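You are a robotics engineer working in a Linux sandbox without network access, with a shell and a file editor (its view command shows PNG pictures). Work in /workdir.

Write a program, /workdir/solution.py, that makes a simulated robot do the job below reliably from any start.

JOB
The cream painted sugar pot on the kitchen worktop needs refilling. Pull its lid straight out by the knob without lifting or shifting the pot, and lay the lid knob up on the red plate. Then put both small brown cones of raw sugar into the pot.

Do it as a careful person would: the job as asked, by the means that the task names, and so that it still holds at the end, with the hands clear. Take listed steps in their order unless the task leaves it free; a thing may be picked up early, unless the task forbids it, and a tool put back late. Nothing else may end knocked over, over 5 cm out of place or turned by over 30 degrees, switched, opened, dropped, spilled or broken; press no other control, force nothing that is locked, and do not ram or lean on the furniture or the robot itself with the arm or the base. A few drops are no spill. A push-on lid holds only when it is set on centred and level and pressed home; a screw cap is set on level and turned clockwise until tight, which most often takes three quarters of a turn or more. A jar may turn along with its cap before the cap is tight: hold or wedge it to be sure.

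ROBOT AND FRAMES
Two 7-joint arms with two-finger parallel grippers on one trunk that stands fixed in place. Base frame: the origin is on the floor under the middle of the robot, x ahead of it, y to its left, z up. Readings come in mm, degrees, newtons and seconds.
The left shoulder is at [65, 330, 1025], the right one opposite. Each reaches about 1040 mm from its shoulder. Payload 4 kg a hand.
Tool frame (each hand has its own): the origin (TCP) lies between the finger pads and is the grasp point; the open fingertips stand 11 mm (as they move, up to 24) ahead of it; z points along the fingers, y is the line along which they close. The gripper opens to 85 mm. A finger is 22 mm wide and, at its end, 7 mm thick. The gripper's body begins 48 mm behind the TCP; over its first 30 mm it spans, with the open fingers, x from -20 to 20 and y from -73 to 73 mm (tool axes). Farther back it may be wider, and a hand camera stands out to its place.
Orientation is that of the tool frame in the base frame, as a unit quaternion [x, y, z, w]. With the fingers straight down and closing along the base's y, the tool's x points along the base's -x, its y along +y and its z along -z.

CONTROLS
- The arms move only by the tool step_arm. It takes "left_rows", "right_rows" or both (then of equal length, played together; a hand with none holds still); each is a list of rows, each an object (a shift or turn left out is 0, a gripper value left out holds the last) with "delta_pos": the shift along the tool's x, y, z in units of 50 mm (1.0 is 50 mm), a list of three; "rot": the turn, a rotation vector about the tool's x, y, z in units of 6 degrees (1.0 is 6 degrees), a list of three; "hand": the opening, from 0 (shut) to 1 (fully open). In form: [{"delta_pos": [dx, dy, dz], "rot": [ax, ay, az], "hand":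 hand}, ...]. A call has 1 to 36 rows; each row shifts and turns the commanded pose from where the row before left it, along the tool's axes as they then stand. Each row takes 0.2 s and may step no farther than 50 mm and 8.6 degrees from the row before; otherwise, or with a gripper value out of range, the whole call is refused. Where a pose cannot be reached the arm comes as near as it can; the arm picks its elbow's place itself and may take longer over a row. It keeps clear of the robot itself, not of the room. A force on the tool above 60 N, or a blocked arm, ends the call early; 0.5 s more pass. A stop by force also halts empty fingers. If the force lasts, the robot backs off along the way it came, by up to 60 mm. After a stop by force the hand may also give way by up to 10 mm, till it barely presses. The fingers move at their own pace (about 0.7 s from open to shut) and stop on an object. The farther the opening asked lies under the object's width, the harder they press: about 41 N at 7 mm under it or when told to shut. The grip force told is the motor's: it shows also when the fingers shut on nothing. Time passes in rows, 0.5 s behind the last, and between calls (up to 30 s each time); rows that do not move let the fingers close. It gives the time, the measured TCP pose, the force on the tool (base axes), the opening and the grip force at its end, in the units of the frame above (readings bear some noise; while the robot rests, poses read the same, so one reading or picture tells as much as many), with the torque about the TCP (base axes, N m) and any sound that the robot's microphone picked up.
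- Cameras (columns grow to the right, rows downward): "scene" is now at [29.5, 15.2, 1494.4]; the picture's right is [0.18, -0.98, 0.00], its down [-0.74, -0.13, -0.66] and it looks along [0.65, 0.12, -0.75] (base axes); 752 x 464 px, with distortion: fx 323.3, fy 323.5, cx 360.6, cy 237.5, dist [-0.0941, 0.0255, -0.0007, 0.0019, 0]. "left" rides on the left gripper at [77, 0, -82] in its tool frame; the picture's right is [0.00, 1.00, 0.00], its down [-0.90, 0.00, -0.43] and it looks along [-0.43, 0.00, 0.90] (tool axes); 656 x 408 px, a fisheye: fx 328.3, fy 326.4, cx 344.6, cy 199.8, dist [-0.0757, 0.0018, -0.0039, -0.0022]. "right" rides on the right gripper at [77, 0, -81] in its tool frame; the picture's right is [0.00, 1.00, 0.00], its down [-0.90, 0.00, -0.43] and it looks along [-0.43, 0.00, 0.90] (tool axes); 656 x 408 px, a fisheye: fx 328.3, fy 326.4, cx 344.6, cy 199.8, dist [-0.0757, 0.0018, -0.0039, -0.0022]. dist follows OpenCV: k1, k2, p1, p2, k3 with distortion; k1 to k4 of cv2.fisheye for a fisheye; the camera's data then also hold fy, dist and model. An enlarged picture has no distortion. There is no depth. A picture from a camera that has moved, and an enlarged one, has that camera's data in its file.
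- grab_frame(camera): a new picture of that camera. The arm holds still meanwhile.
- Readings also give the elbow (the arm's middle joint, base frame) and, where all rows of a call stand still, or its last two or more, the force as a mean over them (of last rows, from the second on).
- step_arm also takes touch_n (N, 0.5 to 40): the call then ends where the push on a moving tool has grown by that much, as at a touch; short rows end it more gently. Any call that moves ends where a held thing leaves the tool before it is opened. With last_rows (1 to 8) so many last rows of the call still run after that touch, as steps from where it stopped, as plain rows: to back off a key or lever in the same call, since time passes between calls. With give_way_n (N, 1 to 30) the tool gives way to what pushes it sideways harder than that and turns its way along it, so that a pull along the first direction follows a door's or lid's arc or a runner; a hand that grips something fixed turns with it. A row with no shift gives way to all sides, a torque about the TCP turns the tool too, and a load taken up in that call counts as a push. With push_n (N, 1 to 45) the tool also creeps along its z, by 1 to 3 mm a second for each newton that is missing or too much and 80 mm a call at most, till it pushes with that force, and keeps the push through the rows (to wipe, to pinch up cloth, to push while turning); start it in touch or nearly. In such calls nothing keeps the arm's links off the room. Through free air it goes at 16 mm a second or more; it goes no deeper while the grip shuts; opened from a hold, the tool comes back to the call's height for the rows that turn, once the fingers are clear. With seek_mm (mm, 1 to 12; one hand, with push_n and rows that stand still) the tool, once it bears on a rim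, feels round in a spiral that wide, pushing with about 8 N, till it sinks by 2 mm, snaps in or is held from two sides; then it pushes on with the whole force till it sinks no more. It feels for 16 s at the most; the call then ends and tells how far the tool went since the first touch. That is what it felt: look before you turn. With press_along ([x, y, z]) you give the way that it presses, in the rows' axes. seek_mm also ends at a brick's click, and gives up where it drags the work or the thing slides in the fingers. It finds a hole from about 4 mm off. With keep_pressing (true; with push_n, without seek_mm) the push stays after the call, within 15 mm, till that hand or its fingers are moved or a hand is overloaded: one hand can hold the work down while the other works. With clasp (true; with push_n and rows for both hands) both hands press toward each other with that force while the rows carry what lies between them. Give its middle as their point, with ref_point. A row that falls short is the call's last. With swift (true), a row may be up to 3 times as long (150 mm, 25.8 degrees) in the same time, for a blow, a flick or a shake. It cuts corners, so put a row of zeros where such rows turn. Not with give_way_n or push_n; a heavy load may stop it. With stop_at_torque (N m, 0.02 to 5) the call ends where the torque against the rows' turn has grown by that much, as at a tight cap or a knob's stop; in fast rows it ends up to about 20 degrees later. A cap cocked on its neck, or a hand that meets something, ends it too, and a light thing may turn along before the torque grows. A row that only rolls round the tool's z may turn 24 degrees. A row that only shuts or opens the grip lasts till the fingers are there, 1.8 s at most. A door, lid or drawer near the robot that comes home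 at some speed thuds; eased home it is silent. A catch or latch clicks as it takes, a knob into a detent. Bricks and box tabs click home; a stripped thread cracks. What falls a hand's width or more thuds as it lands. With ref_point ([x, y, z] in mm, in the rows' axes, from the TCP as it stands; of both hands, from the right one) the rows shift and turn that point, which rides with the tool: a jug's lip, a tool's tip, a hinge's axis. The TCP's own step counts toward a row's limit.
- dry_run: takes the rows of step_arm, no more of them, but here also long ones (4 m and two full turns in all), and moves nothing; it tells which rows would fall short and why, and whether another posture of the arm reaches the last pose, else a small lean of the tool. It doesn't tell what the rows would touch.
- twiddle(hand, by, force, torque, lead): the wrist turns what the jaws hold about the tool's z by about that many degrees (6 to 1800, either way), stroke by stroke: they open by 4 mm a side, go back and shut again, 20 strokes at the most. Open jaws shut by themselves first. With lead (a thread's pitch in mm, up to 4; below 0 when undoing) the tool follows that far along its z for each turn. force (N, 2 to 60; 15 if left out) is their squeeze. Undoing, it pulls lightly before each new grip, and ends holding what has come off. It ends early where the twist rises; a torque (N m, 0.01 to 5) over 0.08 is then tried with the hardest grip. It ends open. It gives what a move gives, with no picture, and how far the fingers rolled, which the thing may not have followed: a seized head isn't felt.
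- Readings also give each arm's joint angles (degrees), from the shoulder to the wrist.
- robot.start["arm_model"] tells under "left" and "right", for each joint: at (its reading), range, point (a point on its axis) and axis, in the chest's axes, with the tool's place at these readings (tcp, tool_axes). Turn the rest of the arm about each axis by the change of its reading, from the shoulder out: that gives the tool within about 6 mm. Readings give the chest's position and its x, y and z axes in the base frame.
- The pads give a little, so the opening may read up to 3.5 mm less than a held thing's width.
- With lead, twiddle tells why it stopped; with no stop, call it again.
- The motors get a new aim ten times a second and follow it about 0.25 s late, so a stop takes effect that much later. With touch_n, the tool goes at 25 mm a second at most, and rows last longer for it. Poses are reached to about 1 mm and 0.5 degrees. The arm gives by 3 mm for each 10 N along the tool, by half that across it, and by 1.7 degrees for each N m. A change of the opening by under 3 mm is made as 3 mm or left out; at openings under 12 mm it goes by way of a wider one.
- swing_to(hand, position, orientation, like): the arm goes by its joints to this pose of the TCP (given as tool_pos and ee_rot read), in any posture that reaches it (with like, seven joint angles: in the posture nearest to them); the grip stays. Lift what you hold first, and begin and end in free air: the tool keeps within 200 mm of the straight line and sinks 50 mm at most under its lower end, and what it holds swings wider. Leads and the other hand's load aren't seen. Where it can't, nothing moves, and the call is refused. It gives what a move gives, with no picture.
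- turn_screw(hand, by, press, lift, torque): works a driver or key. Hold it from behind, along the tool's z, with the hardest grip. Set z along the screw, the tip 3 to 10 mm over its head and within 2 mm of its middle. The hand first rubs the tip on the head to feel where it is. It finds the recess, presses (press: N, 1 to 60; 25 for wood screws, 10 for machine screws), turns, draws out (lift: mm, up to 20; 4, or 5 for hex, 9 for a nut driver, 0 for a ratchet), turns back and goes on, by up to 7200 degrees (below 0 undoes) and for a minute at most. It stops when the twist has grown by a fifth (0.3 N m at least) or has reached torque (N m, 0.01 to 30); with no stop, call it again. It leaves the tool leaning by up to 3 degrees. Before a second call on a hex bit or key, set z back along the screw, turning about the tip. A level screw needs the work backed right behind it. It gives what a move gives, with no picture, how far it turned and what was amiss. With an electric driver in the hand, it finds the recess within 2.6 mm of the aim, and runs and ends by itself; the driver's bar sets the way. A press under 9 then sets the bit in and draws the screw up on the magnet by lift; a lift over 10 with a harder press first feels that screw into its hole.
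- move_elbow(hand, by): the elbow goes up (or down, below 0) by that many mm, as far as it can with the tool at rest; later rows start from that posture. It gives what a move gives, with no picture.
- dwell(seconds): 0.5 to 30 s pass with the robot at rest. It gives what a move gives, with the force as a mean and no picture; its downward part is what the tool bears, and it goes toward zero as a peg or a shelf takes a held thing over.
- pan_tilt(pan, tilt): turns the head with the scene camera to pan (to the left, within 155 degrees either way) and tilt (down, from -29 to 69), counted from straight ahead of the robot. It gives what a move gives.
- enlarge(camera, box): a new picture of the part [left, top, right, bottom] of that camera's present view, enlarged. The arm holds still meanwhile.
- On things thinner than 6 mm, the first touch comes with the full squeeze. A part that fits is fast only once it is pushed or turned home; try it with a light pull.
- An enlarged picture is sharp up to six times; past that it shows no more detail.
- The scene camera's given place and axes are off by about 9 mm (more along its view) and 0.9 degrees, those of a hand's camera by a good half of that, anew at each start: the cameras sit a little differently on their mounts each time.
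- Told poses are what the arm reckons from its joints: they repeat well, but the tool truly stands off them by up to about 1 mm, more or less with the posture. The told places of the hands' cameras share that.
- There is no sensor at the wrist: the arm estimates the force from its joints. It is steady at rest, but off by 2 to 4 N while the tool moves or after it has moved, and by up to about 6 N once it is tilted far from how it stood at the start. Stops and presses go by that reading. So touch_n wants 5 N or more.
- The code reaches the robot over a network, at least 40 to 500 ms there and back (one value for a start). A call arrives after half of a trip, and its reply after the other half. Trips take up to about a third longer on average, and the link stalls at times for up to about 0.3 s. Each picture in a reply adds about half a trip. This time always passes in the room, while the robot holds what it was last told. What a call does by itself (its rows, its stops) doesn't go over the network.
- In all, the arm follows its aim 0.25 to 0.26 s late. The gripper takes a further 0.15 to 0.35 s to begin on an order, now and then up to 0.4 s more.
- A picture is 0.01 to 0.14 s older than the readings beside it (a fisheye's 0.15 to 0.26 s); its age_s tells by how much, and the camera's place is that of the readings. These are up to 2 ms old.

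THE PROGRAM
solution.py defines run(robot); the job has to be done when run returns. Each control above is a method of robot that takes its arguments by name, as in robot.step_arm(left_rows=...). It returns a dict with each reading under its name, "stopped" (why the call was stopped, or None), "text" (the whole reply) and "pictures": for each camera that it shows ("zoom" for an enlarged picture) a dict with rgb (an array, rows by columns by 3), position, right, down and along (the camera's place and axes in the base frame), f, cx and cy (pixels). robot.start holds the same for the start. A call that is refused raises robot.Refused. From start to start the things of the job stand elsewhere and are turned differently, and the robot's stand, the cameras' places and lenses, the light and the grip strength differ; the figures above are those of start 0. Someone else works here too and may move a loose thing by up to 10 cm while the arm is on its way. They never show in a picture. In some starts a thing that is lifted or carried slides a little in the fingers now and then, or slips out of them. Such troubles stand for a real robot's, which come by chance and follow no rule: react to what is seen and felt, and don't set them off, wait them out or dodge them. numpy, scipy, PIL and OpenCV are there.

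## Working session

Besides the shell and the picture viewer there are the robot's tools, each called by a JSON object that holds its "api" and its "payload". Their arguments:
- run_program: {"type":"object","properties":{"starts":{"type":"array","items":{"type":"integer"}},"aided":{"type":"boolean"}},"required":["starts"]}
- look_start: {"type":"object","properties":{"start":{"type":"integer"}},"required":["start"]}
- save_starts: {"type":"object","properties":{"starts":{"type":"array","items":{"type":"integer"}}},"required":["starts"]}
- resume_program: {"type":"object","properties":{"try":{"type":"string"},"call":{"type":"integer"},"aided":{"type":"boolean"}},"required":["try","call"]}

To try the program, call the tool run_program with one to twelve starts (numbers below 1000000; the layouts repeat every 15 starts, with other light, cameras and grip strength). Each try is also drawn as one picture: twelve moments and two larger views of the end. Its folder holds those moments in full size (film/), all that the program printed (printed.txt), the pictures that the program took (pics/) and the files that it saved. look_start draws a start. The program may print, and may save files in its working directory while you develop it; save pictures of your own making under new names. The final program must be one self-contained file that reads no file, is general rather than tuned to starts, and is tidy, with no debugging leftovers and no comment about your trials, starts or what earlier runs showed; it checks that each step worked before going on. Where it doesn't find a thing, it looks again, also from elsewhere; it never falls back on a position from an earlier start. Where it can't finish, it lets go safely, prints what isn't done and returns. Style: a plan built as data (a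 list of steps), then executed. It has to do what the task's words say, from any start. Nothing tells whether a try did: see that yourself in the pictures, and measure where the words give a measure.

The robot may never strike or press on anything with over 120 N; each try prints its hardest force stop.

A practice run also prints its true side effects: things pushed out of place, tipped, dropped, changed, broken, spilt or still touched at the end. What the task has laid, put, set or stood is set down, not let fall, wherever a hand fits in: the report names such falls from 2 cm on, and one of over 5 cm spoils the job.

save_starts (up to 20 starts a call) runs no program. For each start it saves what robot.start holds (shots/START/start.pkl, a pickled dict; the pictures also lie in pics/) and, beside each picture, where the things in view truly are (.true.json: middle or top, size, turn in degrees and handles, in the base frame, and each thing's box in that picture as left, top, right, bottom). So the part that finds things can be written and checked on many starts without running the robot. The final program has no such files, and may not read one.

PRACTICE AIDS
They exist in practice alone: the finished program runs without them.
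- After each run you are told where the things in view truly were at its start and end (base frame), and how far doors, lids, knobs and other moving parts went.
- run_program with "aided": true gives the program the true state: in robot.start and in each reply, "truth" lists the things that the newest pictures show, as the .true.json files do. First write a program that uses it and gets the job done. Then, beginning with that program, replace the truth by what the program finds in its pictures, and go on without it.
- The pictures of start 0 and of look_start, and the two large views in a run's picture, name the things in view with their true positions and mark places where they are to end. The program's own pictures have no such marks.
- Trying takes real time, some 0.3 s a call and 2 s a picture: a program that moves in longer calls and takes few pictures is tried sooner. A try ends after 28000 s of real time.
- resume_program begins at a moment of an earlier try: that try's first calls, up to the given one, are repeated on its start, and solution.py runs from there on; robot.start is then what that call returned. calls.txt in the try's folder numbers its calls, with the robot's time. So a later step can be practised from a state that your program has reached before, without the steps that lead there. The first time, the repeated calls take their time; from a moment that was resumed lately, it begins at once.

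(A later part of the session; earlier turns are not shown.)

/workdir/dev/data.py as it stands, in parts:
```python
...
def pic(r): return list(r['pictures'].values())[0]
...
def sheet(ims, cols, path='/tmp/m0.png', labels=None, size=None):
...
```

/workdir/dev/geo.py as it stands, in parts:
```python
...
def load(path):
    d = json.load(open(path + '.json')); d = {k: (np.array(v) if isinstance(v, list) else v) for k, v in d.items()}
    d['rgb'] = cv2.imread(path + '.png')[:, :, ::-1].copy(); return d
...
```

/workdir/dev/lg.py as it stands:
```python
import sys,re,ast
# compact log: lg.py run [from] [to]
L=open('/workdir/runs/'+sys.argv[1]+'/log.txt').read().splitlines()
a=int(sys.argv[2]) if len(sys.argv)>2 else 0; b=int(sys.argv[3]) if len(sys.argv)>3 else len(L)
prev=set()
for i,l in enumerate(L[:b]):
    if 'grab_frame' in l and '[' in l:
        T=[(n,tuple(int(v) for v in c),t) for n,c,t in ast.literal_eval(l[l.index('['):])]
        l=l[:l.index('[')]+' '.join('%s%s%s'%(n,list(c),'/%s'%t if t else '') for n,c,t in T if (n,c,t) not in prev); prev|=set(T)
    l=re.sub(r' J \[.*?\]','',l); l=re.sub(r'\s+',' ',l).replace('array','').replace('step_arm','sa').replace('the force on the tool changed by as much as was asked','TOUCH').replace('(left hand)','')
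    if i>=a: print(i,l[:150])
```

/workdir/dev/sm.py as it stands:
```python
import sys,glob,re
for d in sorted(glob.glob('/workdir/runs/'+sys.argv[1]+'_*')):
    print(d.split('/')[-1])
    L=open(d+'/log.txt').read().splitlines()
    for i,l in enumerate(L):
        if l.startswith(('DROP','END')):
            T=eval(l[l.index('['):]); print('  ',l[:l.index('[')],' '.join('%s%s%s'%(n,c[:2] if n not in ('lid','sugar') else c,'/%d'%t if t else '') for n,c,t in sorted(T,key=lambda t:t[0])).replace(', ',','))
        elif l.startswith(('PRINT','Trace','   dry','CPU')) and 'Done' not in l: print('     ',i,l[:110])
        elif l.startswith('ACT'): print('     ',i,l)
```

```bash
cd /workdir; python3 dev/sm.py 018 | sed -E 's/lid\[[^]]*\] plate\[[^]]*\] //'
```

```text
018_start60
      158 PRINT cycle: the cone has moved
   DROP 3  pot[744,433] sugar[645,391,928] sugar[515,285,928]
   DROP 4  pot[744,433] sugar[610,374,928]/180 sugar[515,285,928]
      226 PRINT cycle: the cone is not where it was
      230 PRINT cycle: there is no room for the hand
      234 PRINT cycle: there is no room for the hand
      238 PRINT cycle: there is no room for the hand
      242 PRINT cycle: there is no room for the hand
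      246 PRINT Not done: cycle; put the first cone into the pot; cycle; cycle; put the second cone into the pot; see th
      247 CPU 45.81712704900001
018_start61
   DROP 3  pot[220,779] sugar[192,655,924]/99 sugar[53,584,928]
   DROP 1  pot[220,779] sugar[175,689,924]/99 sugar[53,584,928]
      133 PRINT cycle: the cone is not where it was
      159 PRINT cycle: the cone is not where it was
   DROP 2  
      205 PRINT put the first cone into the pot: the cone is not where it was
      316 PRINT cycle: the cone is not where it was
      417 PRINT cycle: stopped in row 10 (left hand): the arm was blocked (hand on something outside); the commanded pos
      423 PRINT cycle: stopped in row 2 (left hand): the arm was blocked (hand on something outside); the commanded pose
      429 PRINT cycle: stopped in row 2 (left hand): the arm was blocked (hand on something outside); the commanded pose
      435 PRINT cycle: stopped in row 3 (left hand): the arm was blocked (hand on something outside); the commanded pose
      439 PRINT Not done: cycle; cycle; put the second cone into the pot; see that the lid still lies on the plate; take
      440 CPU 92.65871464199999
018_start63
   DROP 3  pot[738,420] sugar[605,300,924]/99 sugar[479,424,928]
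      92 PRINT cycle: the cone is not where it was
   DROP 3  pot[738,420] sugar[661,358,924]/99 sugar[479,424,928]
      138 PRINT cycle: the cone is not where it was
      156 PRINT cycle: the cone is not where it was
      174 PRINT cycle: the cone is not where it was
      192 PRINT cycle: the cone is not where it was
      210 PRINT cycle: the cone is not where it was
      214 PRINT Not done: cycle; put the first cone into the pot; cycle; cycle; put the second cone into the pot; see th
      215 CPU 39.81156105
018_start66
   DROP 4  pot[816,363] sugar[564,387,928] sugar[664,391,924]/99
   DROP 3  pot[816,363] sugar[564,387,928] sugar[750,406,924]/99
      132 PRINT cycle: the fingers did not get a proper hold
      156 PRINT cycle: the fingers did not get a proper hold
      180 PRINT cycle: the fingers did not get a proper hold
      204 PRINT cycle: the fingers did not get a proper hold
      229 PRINT cycle: it slipped out of the fingers
      235 PRINT Not done: cycle; put the first cone into the pot; cycle; cycle; put the second cone into the pot; see th
      236 CPU 26.333930976999998
018_start70
      28 PRINT find the pot and the plate: pot and plate were not both found
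      58 PRINT find the pot and the plate: pot and plate were not both found
      62 PRINT Not done: find the pot and the plate; lay the lid on the plate; cycle; cycle; cycle; put the first cone 
      63 CPU 28.41788534
018_start71
   DROP 3  pot[753,445] sugar[647,420,928] sugar[611,528,928]
   DROP 3  pot[753,445] sugar[576,374,924]/99 sugar[611,528,928]
   DROP 2  pot[753,445] sugar[576,374,924]/99 sugar[641,498,924]/99
   DROP 4  pot[753,445] sugar[680,418,928]/180 sugar[768,446,928]/99
      255 PRINT cycle: the cone is not where it was
      384 PRINT cycle: no cone is in sight
      513 PRINT cycle: no cone is in sight
      646 PRINT cycle: no cone is in sight
      779 PRINT cycle: no cone is in sight
      783 PRINT Not done: cycle; put the second cone into the pot; see that the lid still lies on the plate; take the ha
      784 CPU 209.729981638
```

```bash
cd /workdir/dev; python3 lg.py 018_start70 0 29 | cut -c1-110; python3 - <<'E'
from data import *
k=pickle.load(open('/workdir/runs/018_start70/keep2.pkl','rb'))
sheet([pic(k[i])['rgb'] for i in (1,2)],2)
E
```

```text
0 == find_work
1  find -> [884. 413.2 910. ] 1.4s
2  find -> [806.7 214.9 910. ] 0.3s
3  sa 0 t 4.9 pos [324.6, 325.3, 1228.3] F [-0.2, -0.3, -0.1] w 85.1 g 0.0 
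4  swing_to 0 t 13.2 pos [560.4, 390.0, 1187.5] F [-0.5, -0.2, -0.8] w 85.1 g 0.1 
5 == survey
6  sa 2 t 14.1 pos [560.3, 389.9, 1187.5] F [-1.0, -1.2, -0.5] w 85.1 g 0.0 
7  grab_frame 0 lid[875, 400, 1022] plate[788, 206, 918] sugar[516, 424, 928] pot[875, 400, 956] sugar[666, 35
8  sa 6 t 16.0 pos [557.8, 249.6, 1188.2] F [0.7, 2.8, 0.0] w 85.1 g 0.0 
9  grab_frame 1 
10  camera_mount -> [ 85.2 -3. -85.6] 1.1s
11  find -> None 0.4s
12  find -> [786.9 206.4 910. ] 0.3s
13  sa 4 t 19.3 pos [528.7, 320.8, 1190.7] F [2.0, 0.1, 0.1] w 85.1 g 0.0 
14  grab_frame 2 
15  camera_mount -> [ 85.4 -3. -85.9] 1.3s
16  find -> None 0.6s
17  find -> [786.7 207.7 910. ] 0.4s
18  sa 7 t 23.8 pos [562.6, 490.4, 1187.8] F [-1.0, -0.7, -0.6] w 85.1 g 0.0 
19  grab_frame 3 
20  camera_mount -> [ 85.2 -3. -85.8] 2.0s
21  find -> None 0.9s
22  find -> [786.7 207.7 910. ] 0.6s
23  sa 13 t 30.8 pos [555.9, 148.4, 1188.6] F [-0.6, 1.5, 0.2] w 85.1 g 0.0 
24  grab_frame 4 
25  camera_mount -> [ 85.4 -3. -85.8] 2.6s
26  find -> None 1.2s
27  find -> [785.3 204.3 910. ] 0.7s
28 PRINT find the pot and the plate: pot and plate were not both found
```

View /tmp/m0.png

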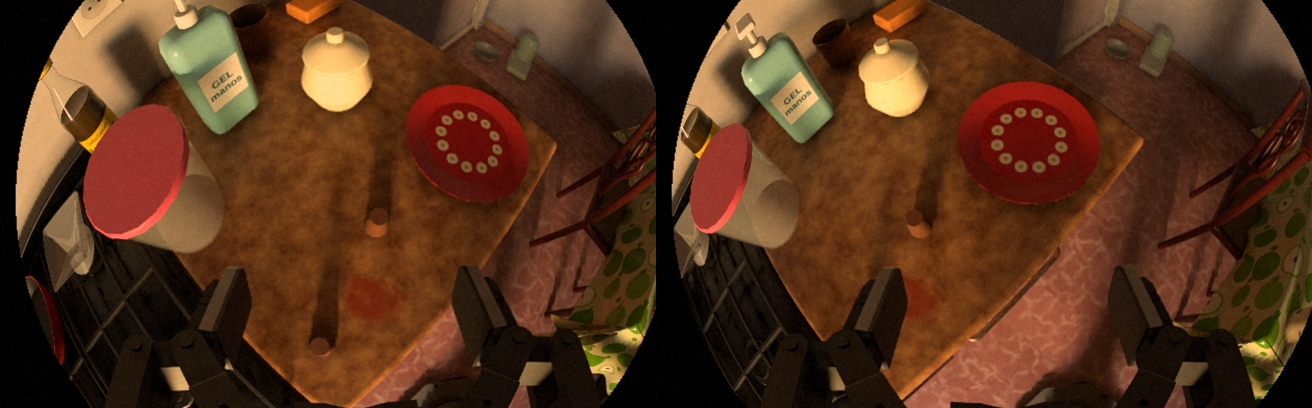

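```bash
cd /workdir/dev; ls -la; cat mk.sh; cat p1_see.py
```

```text
total 296
drwxr-xr-x 2 agent agent  4096 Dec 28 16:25 .
drwxr-xr-x 7 agent agent  4096 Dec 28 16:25 ..
-rw-r--r-- 1 agent agent  2127 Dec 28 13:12 base.py
-rw-r--r-- 1 agent agent  1967 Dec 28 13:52 c1.py
-rw-r--r-- 1 agent agent   868 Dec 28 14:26 c2.py
-rw-r--r-- 1 agent agent  1328 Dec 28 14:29 data.py
-rw-r--r-- 1 agent agent  1920 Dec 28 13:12 e1.py
-rw-r--r-- 1 agent agent  1564 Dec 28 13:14 e2.py
-rw-r--r-- 1 agent agent  2904 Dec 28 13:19 e3.py
-rw-r--r-- 1 agent agent  7241 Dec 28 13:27 e4.py
-rw-r--r-- 1 agent agent  7238 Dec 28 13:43 e5.py
-rw-r--r-- 1 agent agent   803 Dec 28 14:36 ev.py
-rw-r--r-- 1 agent agent   594 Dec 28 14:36 ev1.py
-rw-r--r-- 1 agent agent  1125 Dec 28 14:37 ev2.py
-rw-r--r-- 1 agent agent   828 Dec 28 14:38 ev3.py
-rw-r--r-- 1 agent agent   909 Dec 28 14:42 ev4.py
-rw-r--r-- 1 agent agent  1932 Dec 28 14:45 ev5.py
-rw-r--r-- 1 agent agent   923 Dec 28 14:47 ev6.py
-rw-r--r-- 1 agent agent  1208 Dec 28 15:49 ev7.py
-rw-r--r-- 1 agent agent  1598 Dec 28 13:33 events.py
-rw-r--r-- 1 agent agent   971 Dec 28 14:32 f1.py
-rw-r--r-- 1 agent agent  1576 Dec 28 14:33 f2.py
-rw-r--r-- 1 agent agent   680 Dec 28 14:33 f3.py
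-rw-r--r-- 1 agent agent  2198 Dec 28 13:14 geo.py
-rw-r--r-- 1 agent agent  1659 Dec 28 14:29 k1.py
-rw-r--r-- 1 agent agent   998 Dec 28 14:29 k2.py
-rw-r--r-- 1 agent agent  1200 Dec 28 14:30 k3.py
-rw-r--r-- 1 agent agent  1684 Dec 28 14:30 k4.py
-rw-r--r-- 1 agent agent   751 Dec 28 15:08 lg.py
-rw-r--r-- 1 agent agent  2373 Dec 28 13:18 m1.py
-rw-r--r-- 1 agent agent   217 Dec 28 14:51 mk.sh
-rw-r--r-- 1 agent agent   617 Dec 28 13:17 mont.py
-rw-r--r-- 1 agent agent 17079 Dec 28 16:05 p1_see.py
-rw-r--r-- 1 agent agent 15868 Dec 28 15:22 p1_v1.bak
-rw-r--r-- 1 agent agent 33475 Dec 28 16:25 p2_do.py
-rw-r--r-- 1 agent agent 27764 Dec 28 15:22 p2_v1.bak
-rw-r--r-- 1 agent agent  2881 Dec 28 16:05 p3_dbg.py
-rw-r--r-- 1 agent agent   101 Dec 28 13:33 quiet.py
-rw-r--r-- 1 agent agent   595 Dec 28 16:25 sm.py
-rw-r--r-- 1 agent agent  1089 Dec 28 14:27 t1.py
-rw-r--r-- 1 agent agent   749 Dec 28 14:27 t2.py
-rw-r--r-- 1 agent agent  1185 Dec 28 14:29 t3.py
-rw-r--r-- 1 agent agent   394 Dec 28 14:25 v1.py
-rw-r--r-- 1 agent agent  5970 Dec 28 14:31 vis.py
-rw-r--r-- 1 agent agent   285 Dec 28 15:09 x1.py
-rw-r--r-- 1 agent agent  2036 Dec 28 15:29 x2.py
-rw-r--r-- 1 agent agent   885 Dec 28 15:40 x3.py
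-rw-r--r-- 1 agent agent   540 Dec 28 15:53 x4.py
-rw-r--r-- 1 agent agent  1274 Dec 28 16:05 x5.py
-rw-r--r-- 1 agent agent  1211 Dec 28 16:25 x6.py
cd /workdir/dev
if [ "$1" = dbg ]; then cat p1_see.py p2_do.py p3_dbg.py $2 > ../solution.py; else cat p1_see.py p2_do.py > ../solution.py; fi
python3 -m py_compile ../solution.py && echo built; rm -rf ../__pycache__
"""Refill the sugar pot: lid onto the red plate, then both sugar cones into the pot.

Lengths are in mm and angles in degrees, in the robot's base frame unless said otherwise.
Things are found by matching the outlines of their known shapes to the pictures.
"""
import math
from collections import namedtuple

import cv2
import numpy as np
from scipy.spatial.transform import Rotation

UP = np.array([0.0, 0.0, 1.0])
WORKTOP = 910.0                     # height of the kitchen's worktop
RIM = WORKTOP + 92                  # height of the pot's rim
HEADROOM = WORKTOP + 435            # the wrist stays below this under the wall cabinet
CAMERA = np.array([77.0, 0, -82])   # the hand camera's nominal place in the tool frame
FULL, AJAR = 85.0, 46.0             # openings of the gripper
TIP = 24.0                          # the fingertips' lead over the TCP when they hold a small thing
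WRIST = np.array([0, 0, -310.0])    # the wrist in the tool frame
SHOULDERS = {'left': np.array([65.0, 330, 1025]), 'right': np.array([65.0, -330, 1025])}

# ---------------------------------------------------------------- the things

# A colour is a range of log(red / green), a range of log(blue / green) and a least green.
RED = ((0.8, 3.0), (-0.7, 0.2), 0)
CREAM = ((-0.2, 0.14), (-0.6, -0.05), 45)
PALE = ((-0.2, 0.14), (-0.6, 0.05), 45)
BROWN = ((0.17, 0.55), (-0.8, -0.3), 12)
PINK = ((0.35, 0.85), (-0.17, 0.17), 40)
TEAL = ((-0.9, -0.14), (-0.35, 0.1), 40)

# A turned solid. profile: (radius, height, weight of that ring's edge) from bottom to top;
# body: (radius, height) of rings that show its colour; least: the least score of a match.
Shape = namedtuple('Shape', 'profile body colour least')
PLATE = Shape([(0, 15, 0), (99, 15, 0), (99, 17, 1), (70, 6, 0.6), (0, 6, 0)],
              [(63, 6), (82, 11)], RED, 0.22)
SHUT_POT = Shape([(0, 0, 0), (31, 0, 1), (51.5, 40, 1), (40, 87, 0), (44.4, 93, 0), (44.4, 95, 1),
                  (10.9, 118, 0), (10.9, 129, 1), (8.85, 132, 1), (0, 132, 0)],
                 [(20, 15), (38, 45), (30, 95)], CREAM, 0.3)
OPEN_POT = Shape([(0, 91, 0), (43.6, 91, 0), (43.6, 92, 1), (35.3, 88, 1), (35.2, 87, 0), (0, 87, 0)],
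                 [(39.5, 90)], CREAM, 0.22)
LID = Shape([(0, 0, 0), (44.4, 0, 0), (44.4, 3, 1), (10.9, 26, 0), (10.9, 37, 1.5), (8.85, 40, 3), (0, 40, 0)],
            [(20, 20), (36, 9)], CREAM, 0.28)
UPSET_LID = Shape([(0, 0, 0), (44.4, 0, 1), (44.4, 3, 1), (10.9, 26, 0), (0, 26, 0)],
                  [(15, 8), (34, 4)], PALE, 0.36)
CONE = Shape([(0, -18, 0), (16.7, -18, 1), (10.8, 18, 1.5), (0, 18, 0)],
             [(11, -12), (7, 14)], BROWN, 0.48)
TUB = Shape([(0, 150, 0), (75, 150, 1), (75, 162, 1), (0, 162, 0)], [(30, 162), (62, 162)], PINK, 0.2)
BOTTLE = Shape([(0, 0, 0), (42, 0, 1), (42, 210, 0), (0, 210, 0)], [(24, 8), (24, 30), (24, 160)], TEAL, 0.1)

# pose: the place of the shape's origin and the direction of its axis, six numbers.
Match = namedtuple('Match', 'pose score')


def unit(v):
    return v / (np.linalg.norm(v, axis=-1, keepdims=True) + 1e-9)


def heading(angle):
    return np.array([math.cos(math.radians(angle)), math.sin(math.radians(angle)), 0.0])


def bearing(v):
    return math.degrees(math.atan2(v[1], v[0]))


def at(point, z):
    return np.array([point[0], point[1], z], float)


def apart(a, b):
    return math.hypot(a[0] - b[0], a[1] - b[1])


# ---------------------------------------------------------------- seeing

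class Picture:
    """A picture with its camera; eye, if given, replaces the camera's told place."""

    def __init__(self, data, eye=None, shrink=1):
        self.rgb = np.asarray(data['rgb'], np.float32)
        if shrink != 1:
            self.rgb = cv2.resize(self.rgb, None, fx=1 / shrink, fy=1 / shrink, interpolation=cv2.INTER_AREA)
        self.eye = np.array(data['position'] if eye is None else eye, float)
        self.axes = np.array([data['right'], data['down'], data['along']], float)
        self.focal = np.array([data['f'], data.get('fy', data['f'])]) / shrink
        self.middle = (np.array([data['cx'], data['cy']]) + 0.5) / shrink - 0.5
        self.model, self.dist = data.get('model'), data.get('dist')
        self.smooth = cv2.GaussianBlur(self.rgb, (0, 0), 0.8)
        self.fields = {}

    def project(self, points):
        local = (points - self.eye) @ self.axes.T
        xy, z, k = local[..., :2], local[..., 2:], self.dist
        if self.model == 'fisheye':
            r = np.linalg.norm(xy, axis=-1, keepdims=True) + 1e-9
            t = np.minimum(np.arctan2(r, z), 1.4)
            t2 = t * t
            xy = xy / r * t * (1 + t2 * (k[0] + t2 * (k[1] + t2 * (k[2] + t2 * k[3]))))
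        else:
            xy = np.clip(xy / np.maximum(z, 1e-3), -5, 5)
            if k is not None:
                a, b = xy[..., :1], xy[..., 1:]
                r2 = a * a + b * b
                skew = [2 * k[2] * a * b + k[3] * (r2 + 2 * a * a), k[2] * (r2 + 2 * b * b) + 2 * k[3] * a * b]
                xy = xy * (1 + r2 * (k[0] + r2 * (k[1] + r2 * k[4]))) + np.concatenate(skew, -1)
        return xy * self.focal + self.middle

    def pixel_size(self, point):
        return np.linalg.norm(point - self.eye) / self.focal[0]

    def sample(self, field, pixels):
        flat = np.clip(pixels.reshape(-1, 2), -10, 5000).astype(np.float32)
        grid = np.pad(flat, ((0, -len(flat) % 512), (0, 0))).reshape(-1, 512, 2)
        values = cv2.remap(field, grid, None, cv2.INTER_LINEAR).reshape((-1,) + field.shape[2:])
        return values[:len(flat)].reshape(pixels.shape[:-1] + field.shape[2:])

    def mask(self, colour):
        if colour not in self.fields:
            (r0, r1), (b0, b1), least = colour
            red, green, blue = cv2.split(np.log(self.smooth + 4))
            r, b = red - green, blue - green
            inside = (r > r0) & (r < r1) & (b > b0) & (b < b1) & (self.smooth[..., 1] > least)
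            self.fields[colour] = inside.astype(np.float32)
        return self.fields[colour]

    def edges(self, spread):
        """Each edge's doubled angle as a vector, the longer the sharper it stands out from its surroundings."""
        if 0 not in self.fields:
            red, green, blue = cv2.split(np.log(self.smooth + 12))
            layers = cv2.merge([(red + green + blue) / 3, 2.5 * (red - green), 1.75 * (blue - green)])
            gx, gy = cv2.Scharr(layers, -1, 1, 0) / 32, cv2.Scharr(layers, -1, 0, 1) / 32
            energy = (gx * gx + gy * gy).sum(-1) + 1e-12
            strength = np.sqrt(energy)
            sharp = np.tanh(strength / (cv2.GaussianBlur(strength, (0, 0), 4) + 0.01) / 1.5)
            doubled = np.dstack([(gx * gx - gy * gy).sum(-1), (2 * gx * gy).sum(-1)])
            self.fields[0] = doubled * (sharp / energy)[..., None]
        if spread not in self.fields:
            self.fields[spread] = cv2.GaussianBlur(self.fields[0], (0, 0), spread)
        return self.fields[spread]

    def edge_score(self, points, tangents, weights, spread):
        """How well edges of the picture run along the given curves, for each set of curves."""
        pixels = self.project(points)
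        du, dv = np.moveaxis(unit(self.project(points + tangents) - pixels), -1, 0)
        edge = self.sample(self.edges(spread), pixels)
        along = edge[..., 0] * (dv * dv - du * du) - edge[..., 1] * 2 * du * dv
        return (along * weights).sum(-1) / (weights.sum(-1) + 1e-9)


def spokes(poses, eye, count):
    """Directions round each pose's axis, counted from the side of the eye: outward and along the ring."""
    origin, axis = poses[:, :3], unit(poses[:, 3:])
    sideways = unit(np.cross(axis, eye - origin + 1e-3))
    toward = np.cross(sideways, axis)
    angles = np.arange(count)[:, None] * 2 * np.pi / count
    cos, sin = np.cos(angles), np.sin(angles)
    return cos * toward[:, None] + sin * sideways[:, None], cos * sideways[:, None] - sin * toward[:, None]


def outline(shape, poses, eye, count):
    """Points, tangents and weights of the rings and flanks that a shape shows to the eye."""
    radius, height, weight = np.array(shape.profile, float).T
    rise, inward = np.diff(height), -np.diff(radius)
    origin, axis = poses[:, :3], unit(poses[:, 3:])
    outward, around = spokes(poses, eye, count)
    above = ((eye - origin) * axis).sum(-1, keepdims=True)
    beside = ((eye - origin)[:, None] * outward).sum(-1)
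    facing = [rise[i] * (beside - radius[i]) + inward[i] * (above - height[i]) > 0 for i in range(len(rise))]
    parts = []
    for i in np.flatnonzero(weight):
        convex = rise[i - 1] * inward[i] > inward[i - 1] * rise[i]
        seen = facing[i - 1] | facing[i] if convex else facing[i - 1] & facing[i]
        parts.append(((origin + height[i] * axis)[:, None] + radius[i] * outward, around,
                      seen * weight[i] * 2 * np.pi * radius[i] / count))
    shares = np.linspace(0.1, 0.9, count // 5)[:, None]
    for i in np.flatnonzero(rise > 8):
        cos = np.clip((radius[i] - inward[i] * (above - height[i]) / rise[i]) / (beside[:, :1] + 1e-6), -1, 1)
        for side in (-1, 1):
            out = cos * outward[:, 0] + side * np.sqrt(1 - cos * cos) * around[:, 0]
            foot, flank = origin + height[i] * axis + radius[i] * out, rise[i] * axis - inward[i] * out
            length = (abs(cos) < 1) * np.linalg.norm(np.cross(flank, unit(foot - eye)), axis=-1, keepdims=True)
            parts.append((foot[:, None] + shares * flank[:, None], unit(flank)[:, None].repeat(len(shares), 1),
                          length.repeat(len(shares), 1) / len(shares)))
    return [np.concatenate(part, 1) for part in zip(*parts)]


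def colour_share(picture, shape, poses):
    origin, axis = poses[:, None, :3], unit(poses[:, None, 3:])
    outward, _ = spokes(poses, picture.eye, 8)
    points = np.concatenate([origin + h * axis + r * outward for r, h in shape.body], 1)
    return picture.sample(picture.mask(shape.colour), picture.project(points)).mean(-1)


def rate(pictures, shape, poses, spread, count=48):
    """The mean score of each pose: its outline's fit, times the share of its body that has the right colour."""
    scores = np.zeros(len(poses))
    for first in range(0, len(poses), 5000):
        chosen = np.arange(first, min(first + 5000, len(poses)))
        for picture in pictures:
            share = colour_share(picture, shape, poses[chosen])
            chosen, share = chosen[share > 0.3], share[share > 0.3]
            if not len(chosen):
                break
            scores[chosen] += share * picture.edge_score(*outline(shape, poses[chosen], picture.eye, count), spread)
    return scores / len(pictures)


def lattice(*ranges):
    return np.stack(np.meshgrid(*ranges, indexing='ij'), -1).reshape(-1, len(ranges))


def climb(score, start, steps):
    """Pattern search for the best score(values, spread), from blurred edges to sharp ones."""
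    best = np.array(start, float)
    moves = lattice(*[(0, -step, step) if step else (0,) for step in steps])
    for spread, scale in ((3, 2), (1.5, 1), (0.8, 0.5), (0.8, 0.25)):
        for _ in range(15):
            scores = score(best + moves * scale, spread)
            best = best + moves[np.argmax(scores)] * scale
            if np.argmax(scores) == 0:
                break
    return Match(best, float(scores.max()))


def refine(pictures, shape, pose, lift=0.0, tilt=0.0):
    """Fit a pose sideways, and in height and tilt where steps for those are given."""
    step = pictures[0].pixel_size(pose[:3])
    steps = np.r_[step, step, lift, tilt * (np.arange(3) != np.argmax(abs(pose[3:])))]
    best = climb(lambda poses, spread: rate(pictures, shape, poses, spread), pose, steps)
    return Match(np.r_[best.pose[:3], unit(best.pose[3:])], best.score)


def search(pictures, shape, centre, reach, axes=(UP,), count=1, lift=0.0, tilt=0.0, taken=()):
    """The best matches of a shape at the height of centre, within reach of it and off the places taken."""
    pixel = pictures[0].pixel_size(centre)
    step = max(2.5 * pixel, min(reach / 60, 2.5))
    line = np.arange(-(reach // step), reach // step + 1) * step
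    places = lattice(line, line, [0])
    places = places[np.linalg.norm(places, axis=1) <= reach] + centre
    for place in taken:
        places = places[np.linalg.norm(places[:, :2] - place[:2], axis=1) > 65]
    poses = np.concatenate([np.c_[places, np.tile(axis, (len(places), 1))] for axis in axes])
    scores = rate(pictures, shape, poses, round(0.6 * step / pixel, 1), 20)
    matches = []
    while len(matches) < count + 2 and scores.max(initial=0) > 0:
        pose = poses[np.argmax(scores)]
        scores[np.linalg.norm(poses[:, :3] - pose[:3], axis=1) < 20] = 0
        matches.append(refine(pictures, shape, pose, lift, tilt))
    return best_apart(matches, shape)[:count]


def best_apart(matches, shape):
    """The matches that are good enough, the best first, without those that overlap a better one."""
    kept = []
    for match in sorted(matches, key=lambda match: -match.score):
        if match.score >= shape.least and all(apart(match.pose, other.pose) > 24 for other in kept):
            kept.append(match)
    return kept


def find(pictures, shape, centre, reach):
    """The place of an upright shape on the worktop by its best match in the pictures, or None."""
    matches = [match for picture in pictures for match in search([picture], shape, at(centre, WORKTOP), reach)]
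    return best_apart(matches, shape)[0].pose[:3] if matches else None


def tilted(angle, count):
    """Axes all round that are tilted from the upright by angle."""
    sin, cos = math.sin(math.radians(angle)), math.cos(math.radians(angle))
    return [sin * heading(turn) + cos * UP for turn in np.arange(count) * 360 / count]


def find_cones(picture, centre, reach, ground):
    """The poses of the cones, standing or lying, that rest at the height ground within reach of centre."""
    matches = search([picture], CONE, at(centre, ground + 18), reach, count=2)
    matches += search([picture], CONE, at(centre, ground + 13.8), reach, tilted(99.3, 18), count=2, tilt=0.03)
    return [match.pose for match in best_apart(matches, CONE)]


def underside(shape, pose):
    """The height of a shape's lowest point."""
    slant = math.hypot(pose[3], pose[4])
    return pose[2] + min(height * pose[5] - radius * slant for radius, height, _ in shape.profile)


def find_lid(pictures, centre, reach, taken):
    """The pose of the lid within reach of centre, on the pot or low down and off the places taken, or None.

    One picture does not tell which way an overturned lid leans, so that is sought only where there are two.
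    """
    kinds = [(LID, RIM, 0, [UP], ()), (LID, WORKTOP + 4, 0, [UP, *tilted(16, 6)], taken)]
    kinds.sort(key=lambda kind: abs(kind[1] - centre[2]))
    if len(pictures) > 1:
        kinds.append((UPSET_LID, WORKTOP + 4, 30, [-UP, *tilted(134, 18)], taken))
    matches = []
    for shape, support, height, axes, skipped in kinds:
        found = search(pictures, shape, at(centre, support + height), reach, axes, 2, 1.0, 0.02, skipped)
        matches += [match for match in found if abs(underside(LID, match.pose) - support) < 16]
        if any(match.score > 0.42 for match in matches):
            break
    return max(matches, key=lambda match: match.score).pose if matches else None


def sugar_area(picture, pot):
    """How many square millimetres of the pot's mouth show something browner than its wall."""
    line = np.arange(-32.0, 33.0)
    mouth = lattice(line, line, [0])
    mouth = mouth[np.linalg.norm(mouth, axis=1) < 32] + pot + 87 * UP
    rgb = picture.sample(cv2.GaussianBlur(picture.rgb, (0, 0), 1.5), picture.project(mouth))
    redness = np.log((rgb[:, 0] + 2) / (rgb[:, 1] + 2))
    return int((redness > np.percentile(redness, 35) + 0.24).sum())


def camera_mount(shots):
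    """The hand camera's place in the tool frame, from the edges of the fully open fingers, or None.

    shots: (picture, tool rotation) of pictures taken with the fingers fully open.
    """
    y, z = FULL / 2, 10.5
    edges = [((11, y + 1, z), (11, y + 6.5, z), 4), ((11, y + 7, z - 1), (11, y + 7, z - 36), 8),
             ((8, y, z), (-8, y, z), 6), ((-11, y, z - 4), (-11, y, z - 34), 8),
             ((11, y + 2, z - 37.5), (11, y + 6.5, z - 37.5), 3), ((11, y + 1.4, z - 2), (11, y + 1.4, z - 36), 6)]
    lines = [np.linspace(a, b, n) * [1, side, 1] for a, b, n in edges for side in (1, -1)]
    points = np.concatenate(lines)
    tangents = np.concatenate([unit(np.gradient(line, axis=0)) for line in lines])

    def score(mounts, spread):
        return np.mean([picture.edge_score(picture.eye + (points - mounts[:, None]) @ rot.as_matrix().T,
                                           rot.apply(tangents), np.ones(len(points)), spread)
                        for picture, rot in shots], axis=0)

    mounts = CAMERA + lattice(np.arange(-16, 17), np.arange(-16, 17), np.arange(-22, 23, 2))
    best = climb(score, mounts[np.argmax(score(mounts, 1.5))], (0.5, 0.5, 0.5))
    return best.pose if best.score > 0.25 else None
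```

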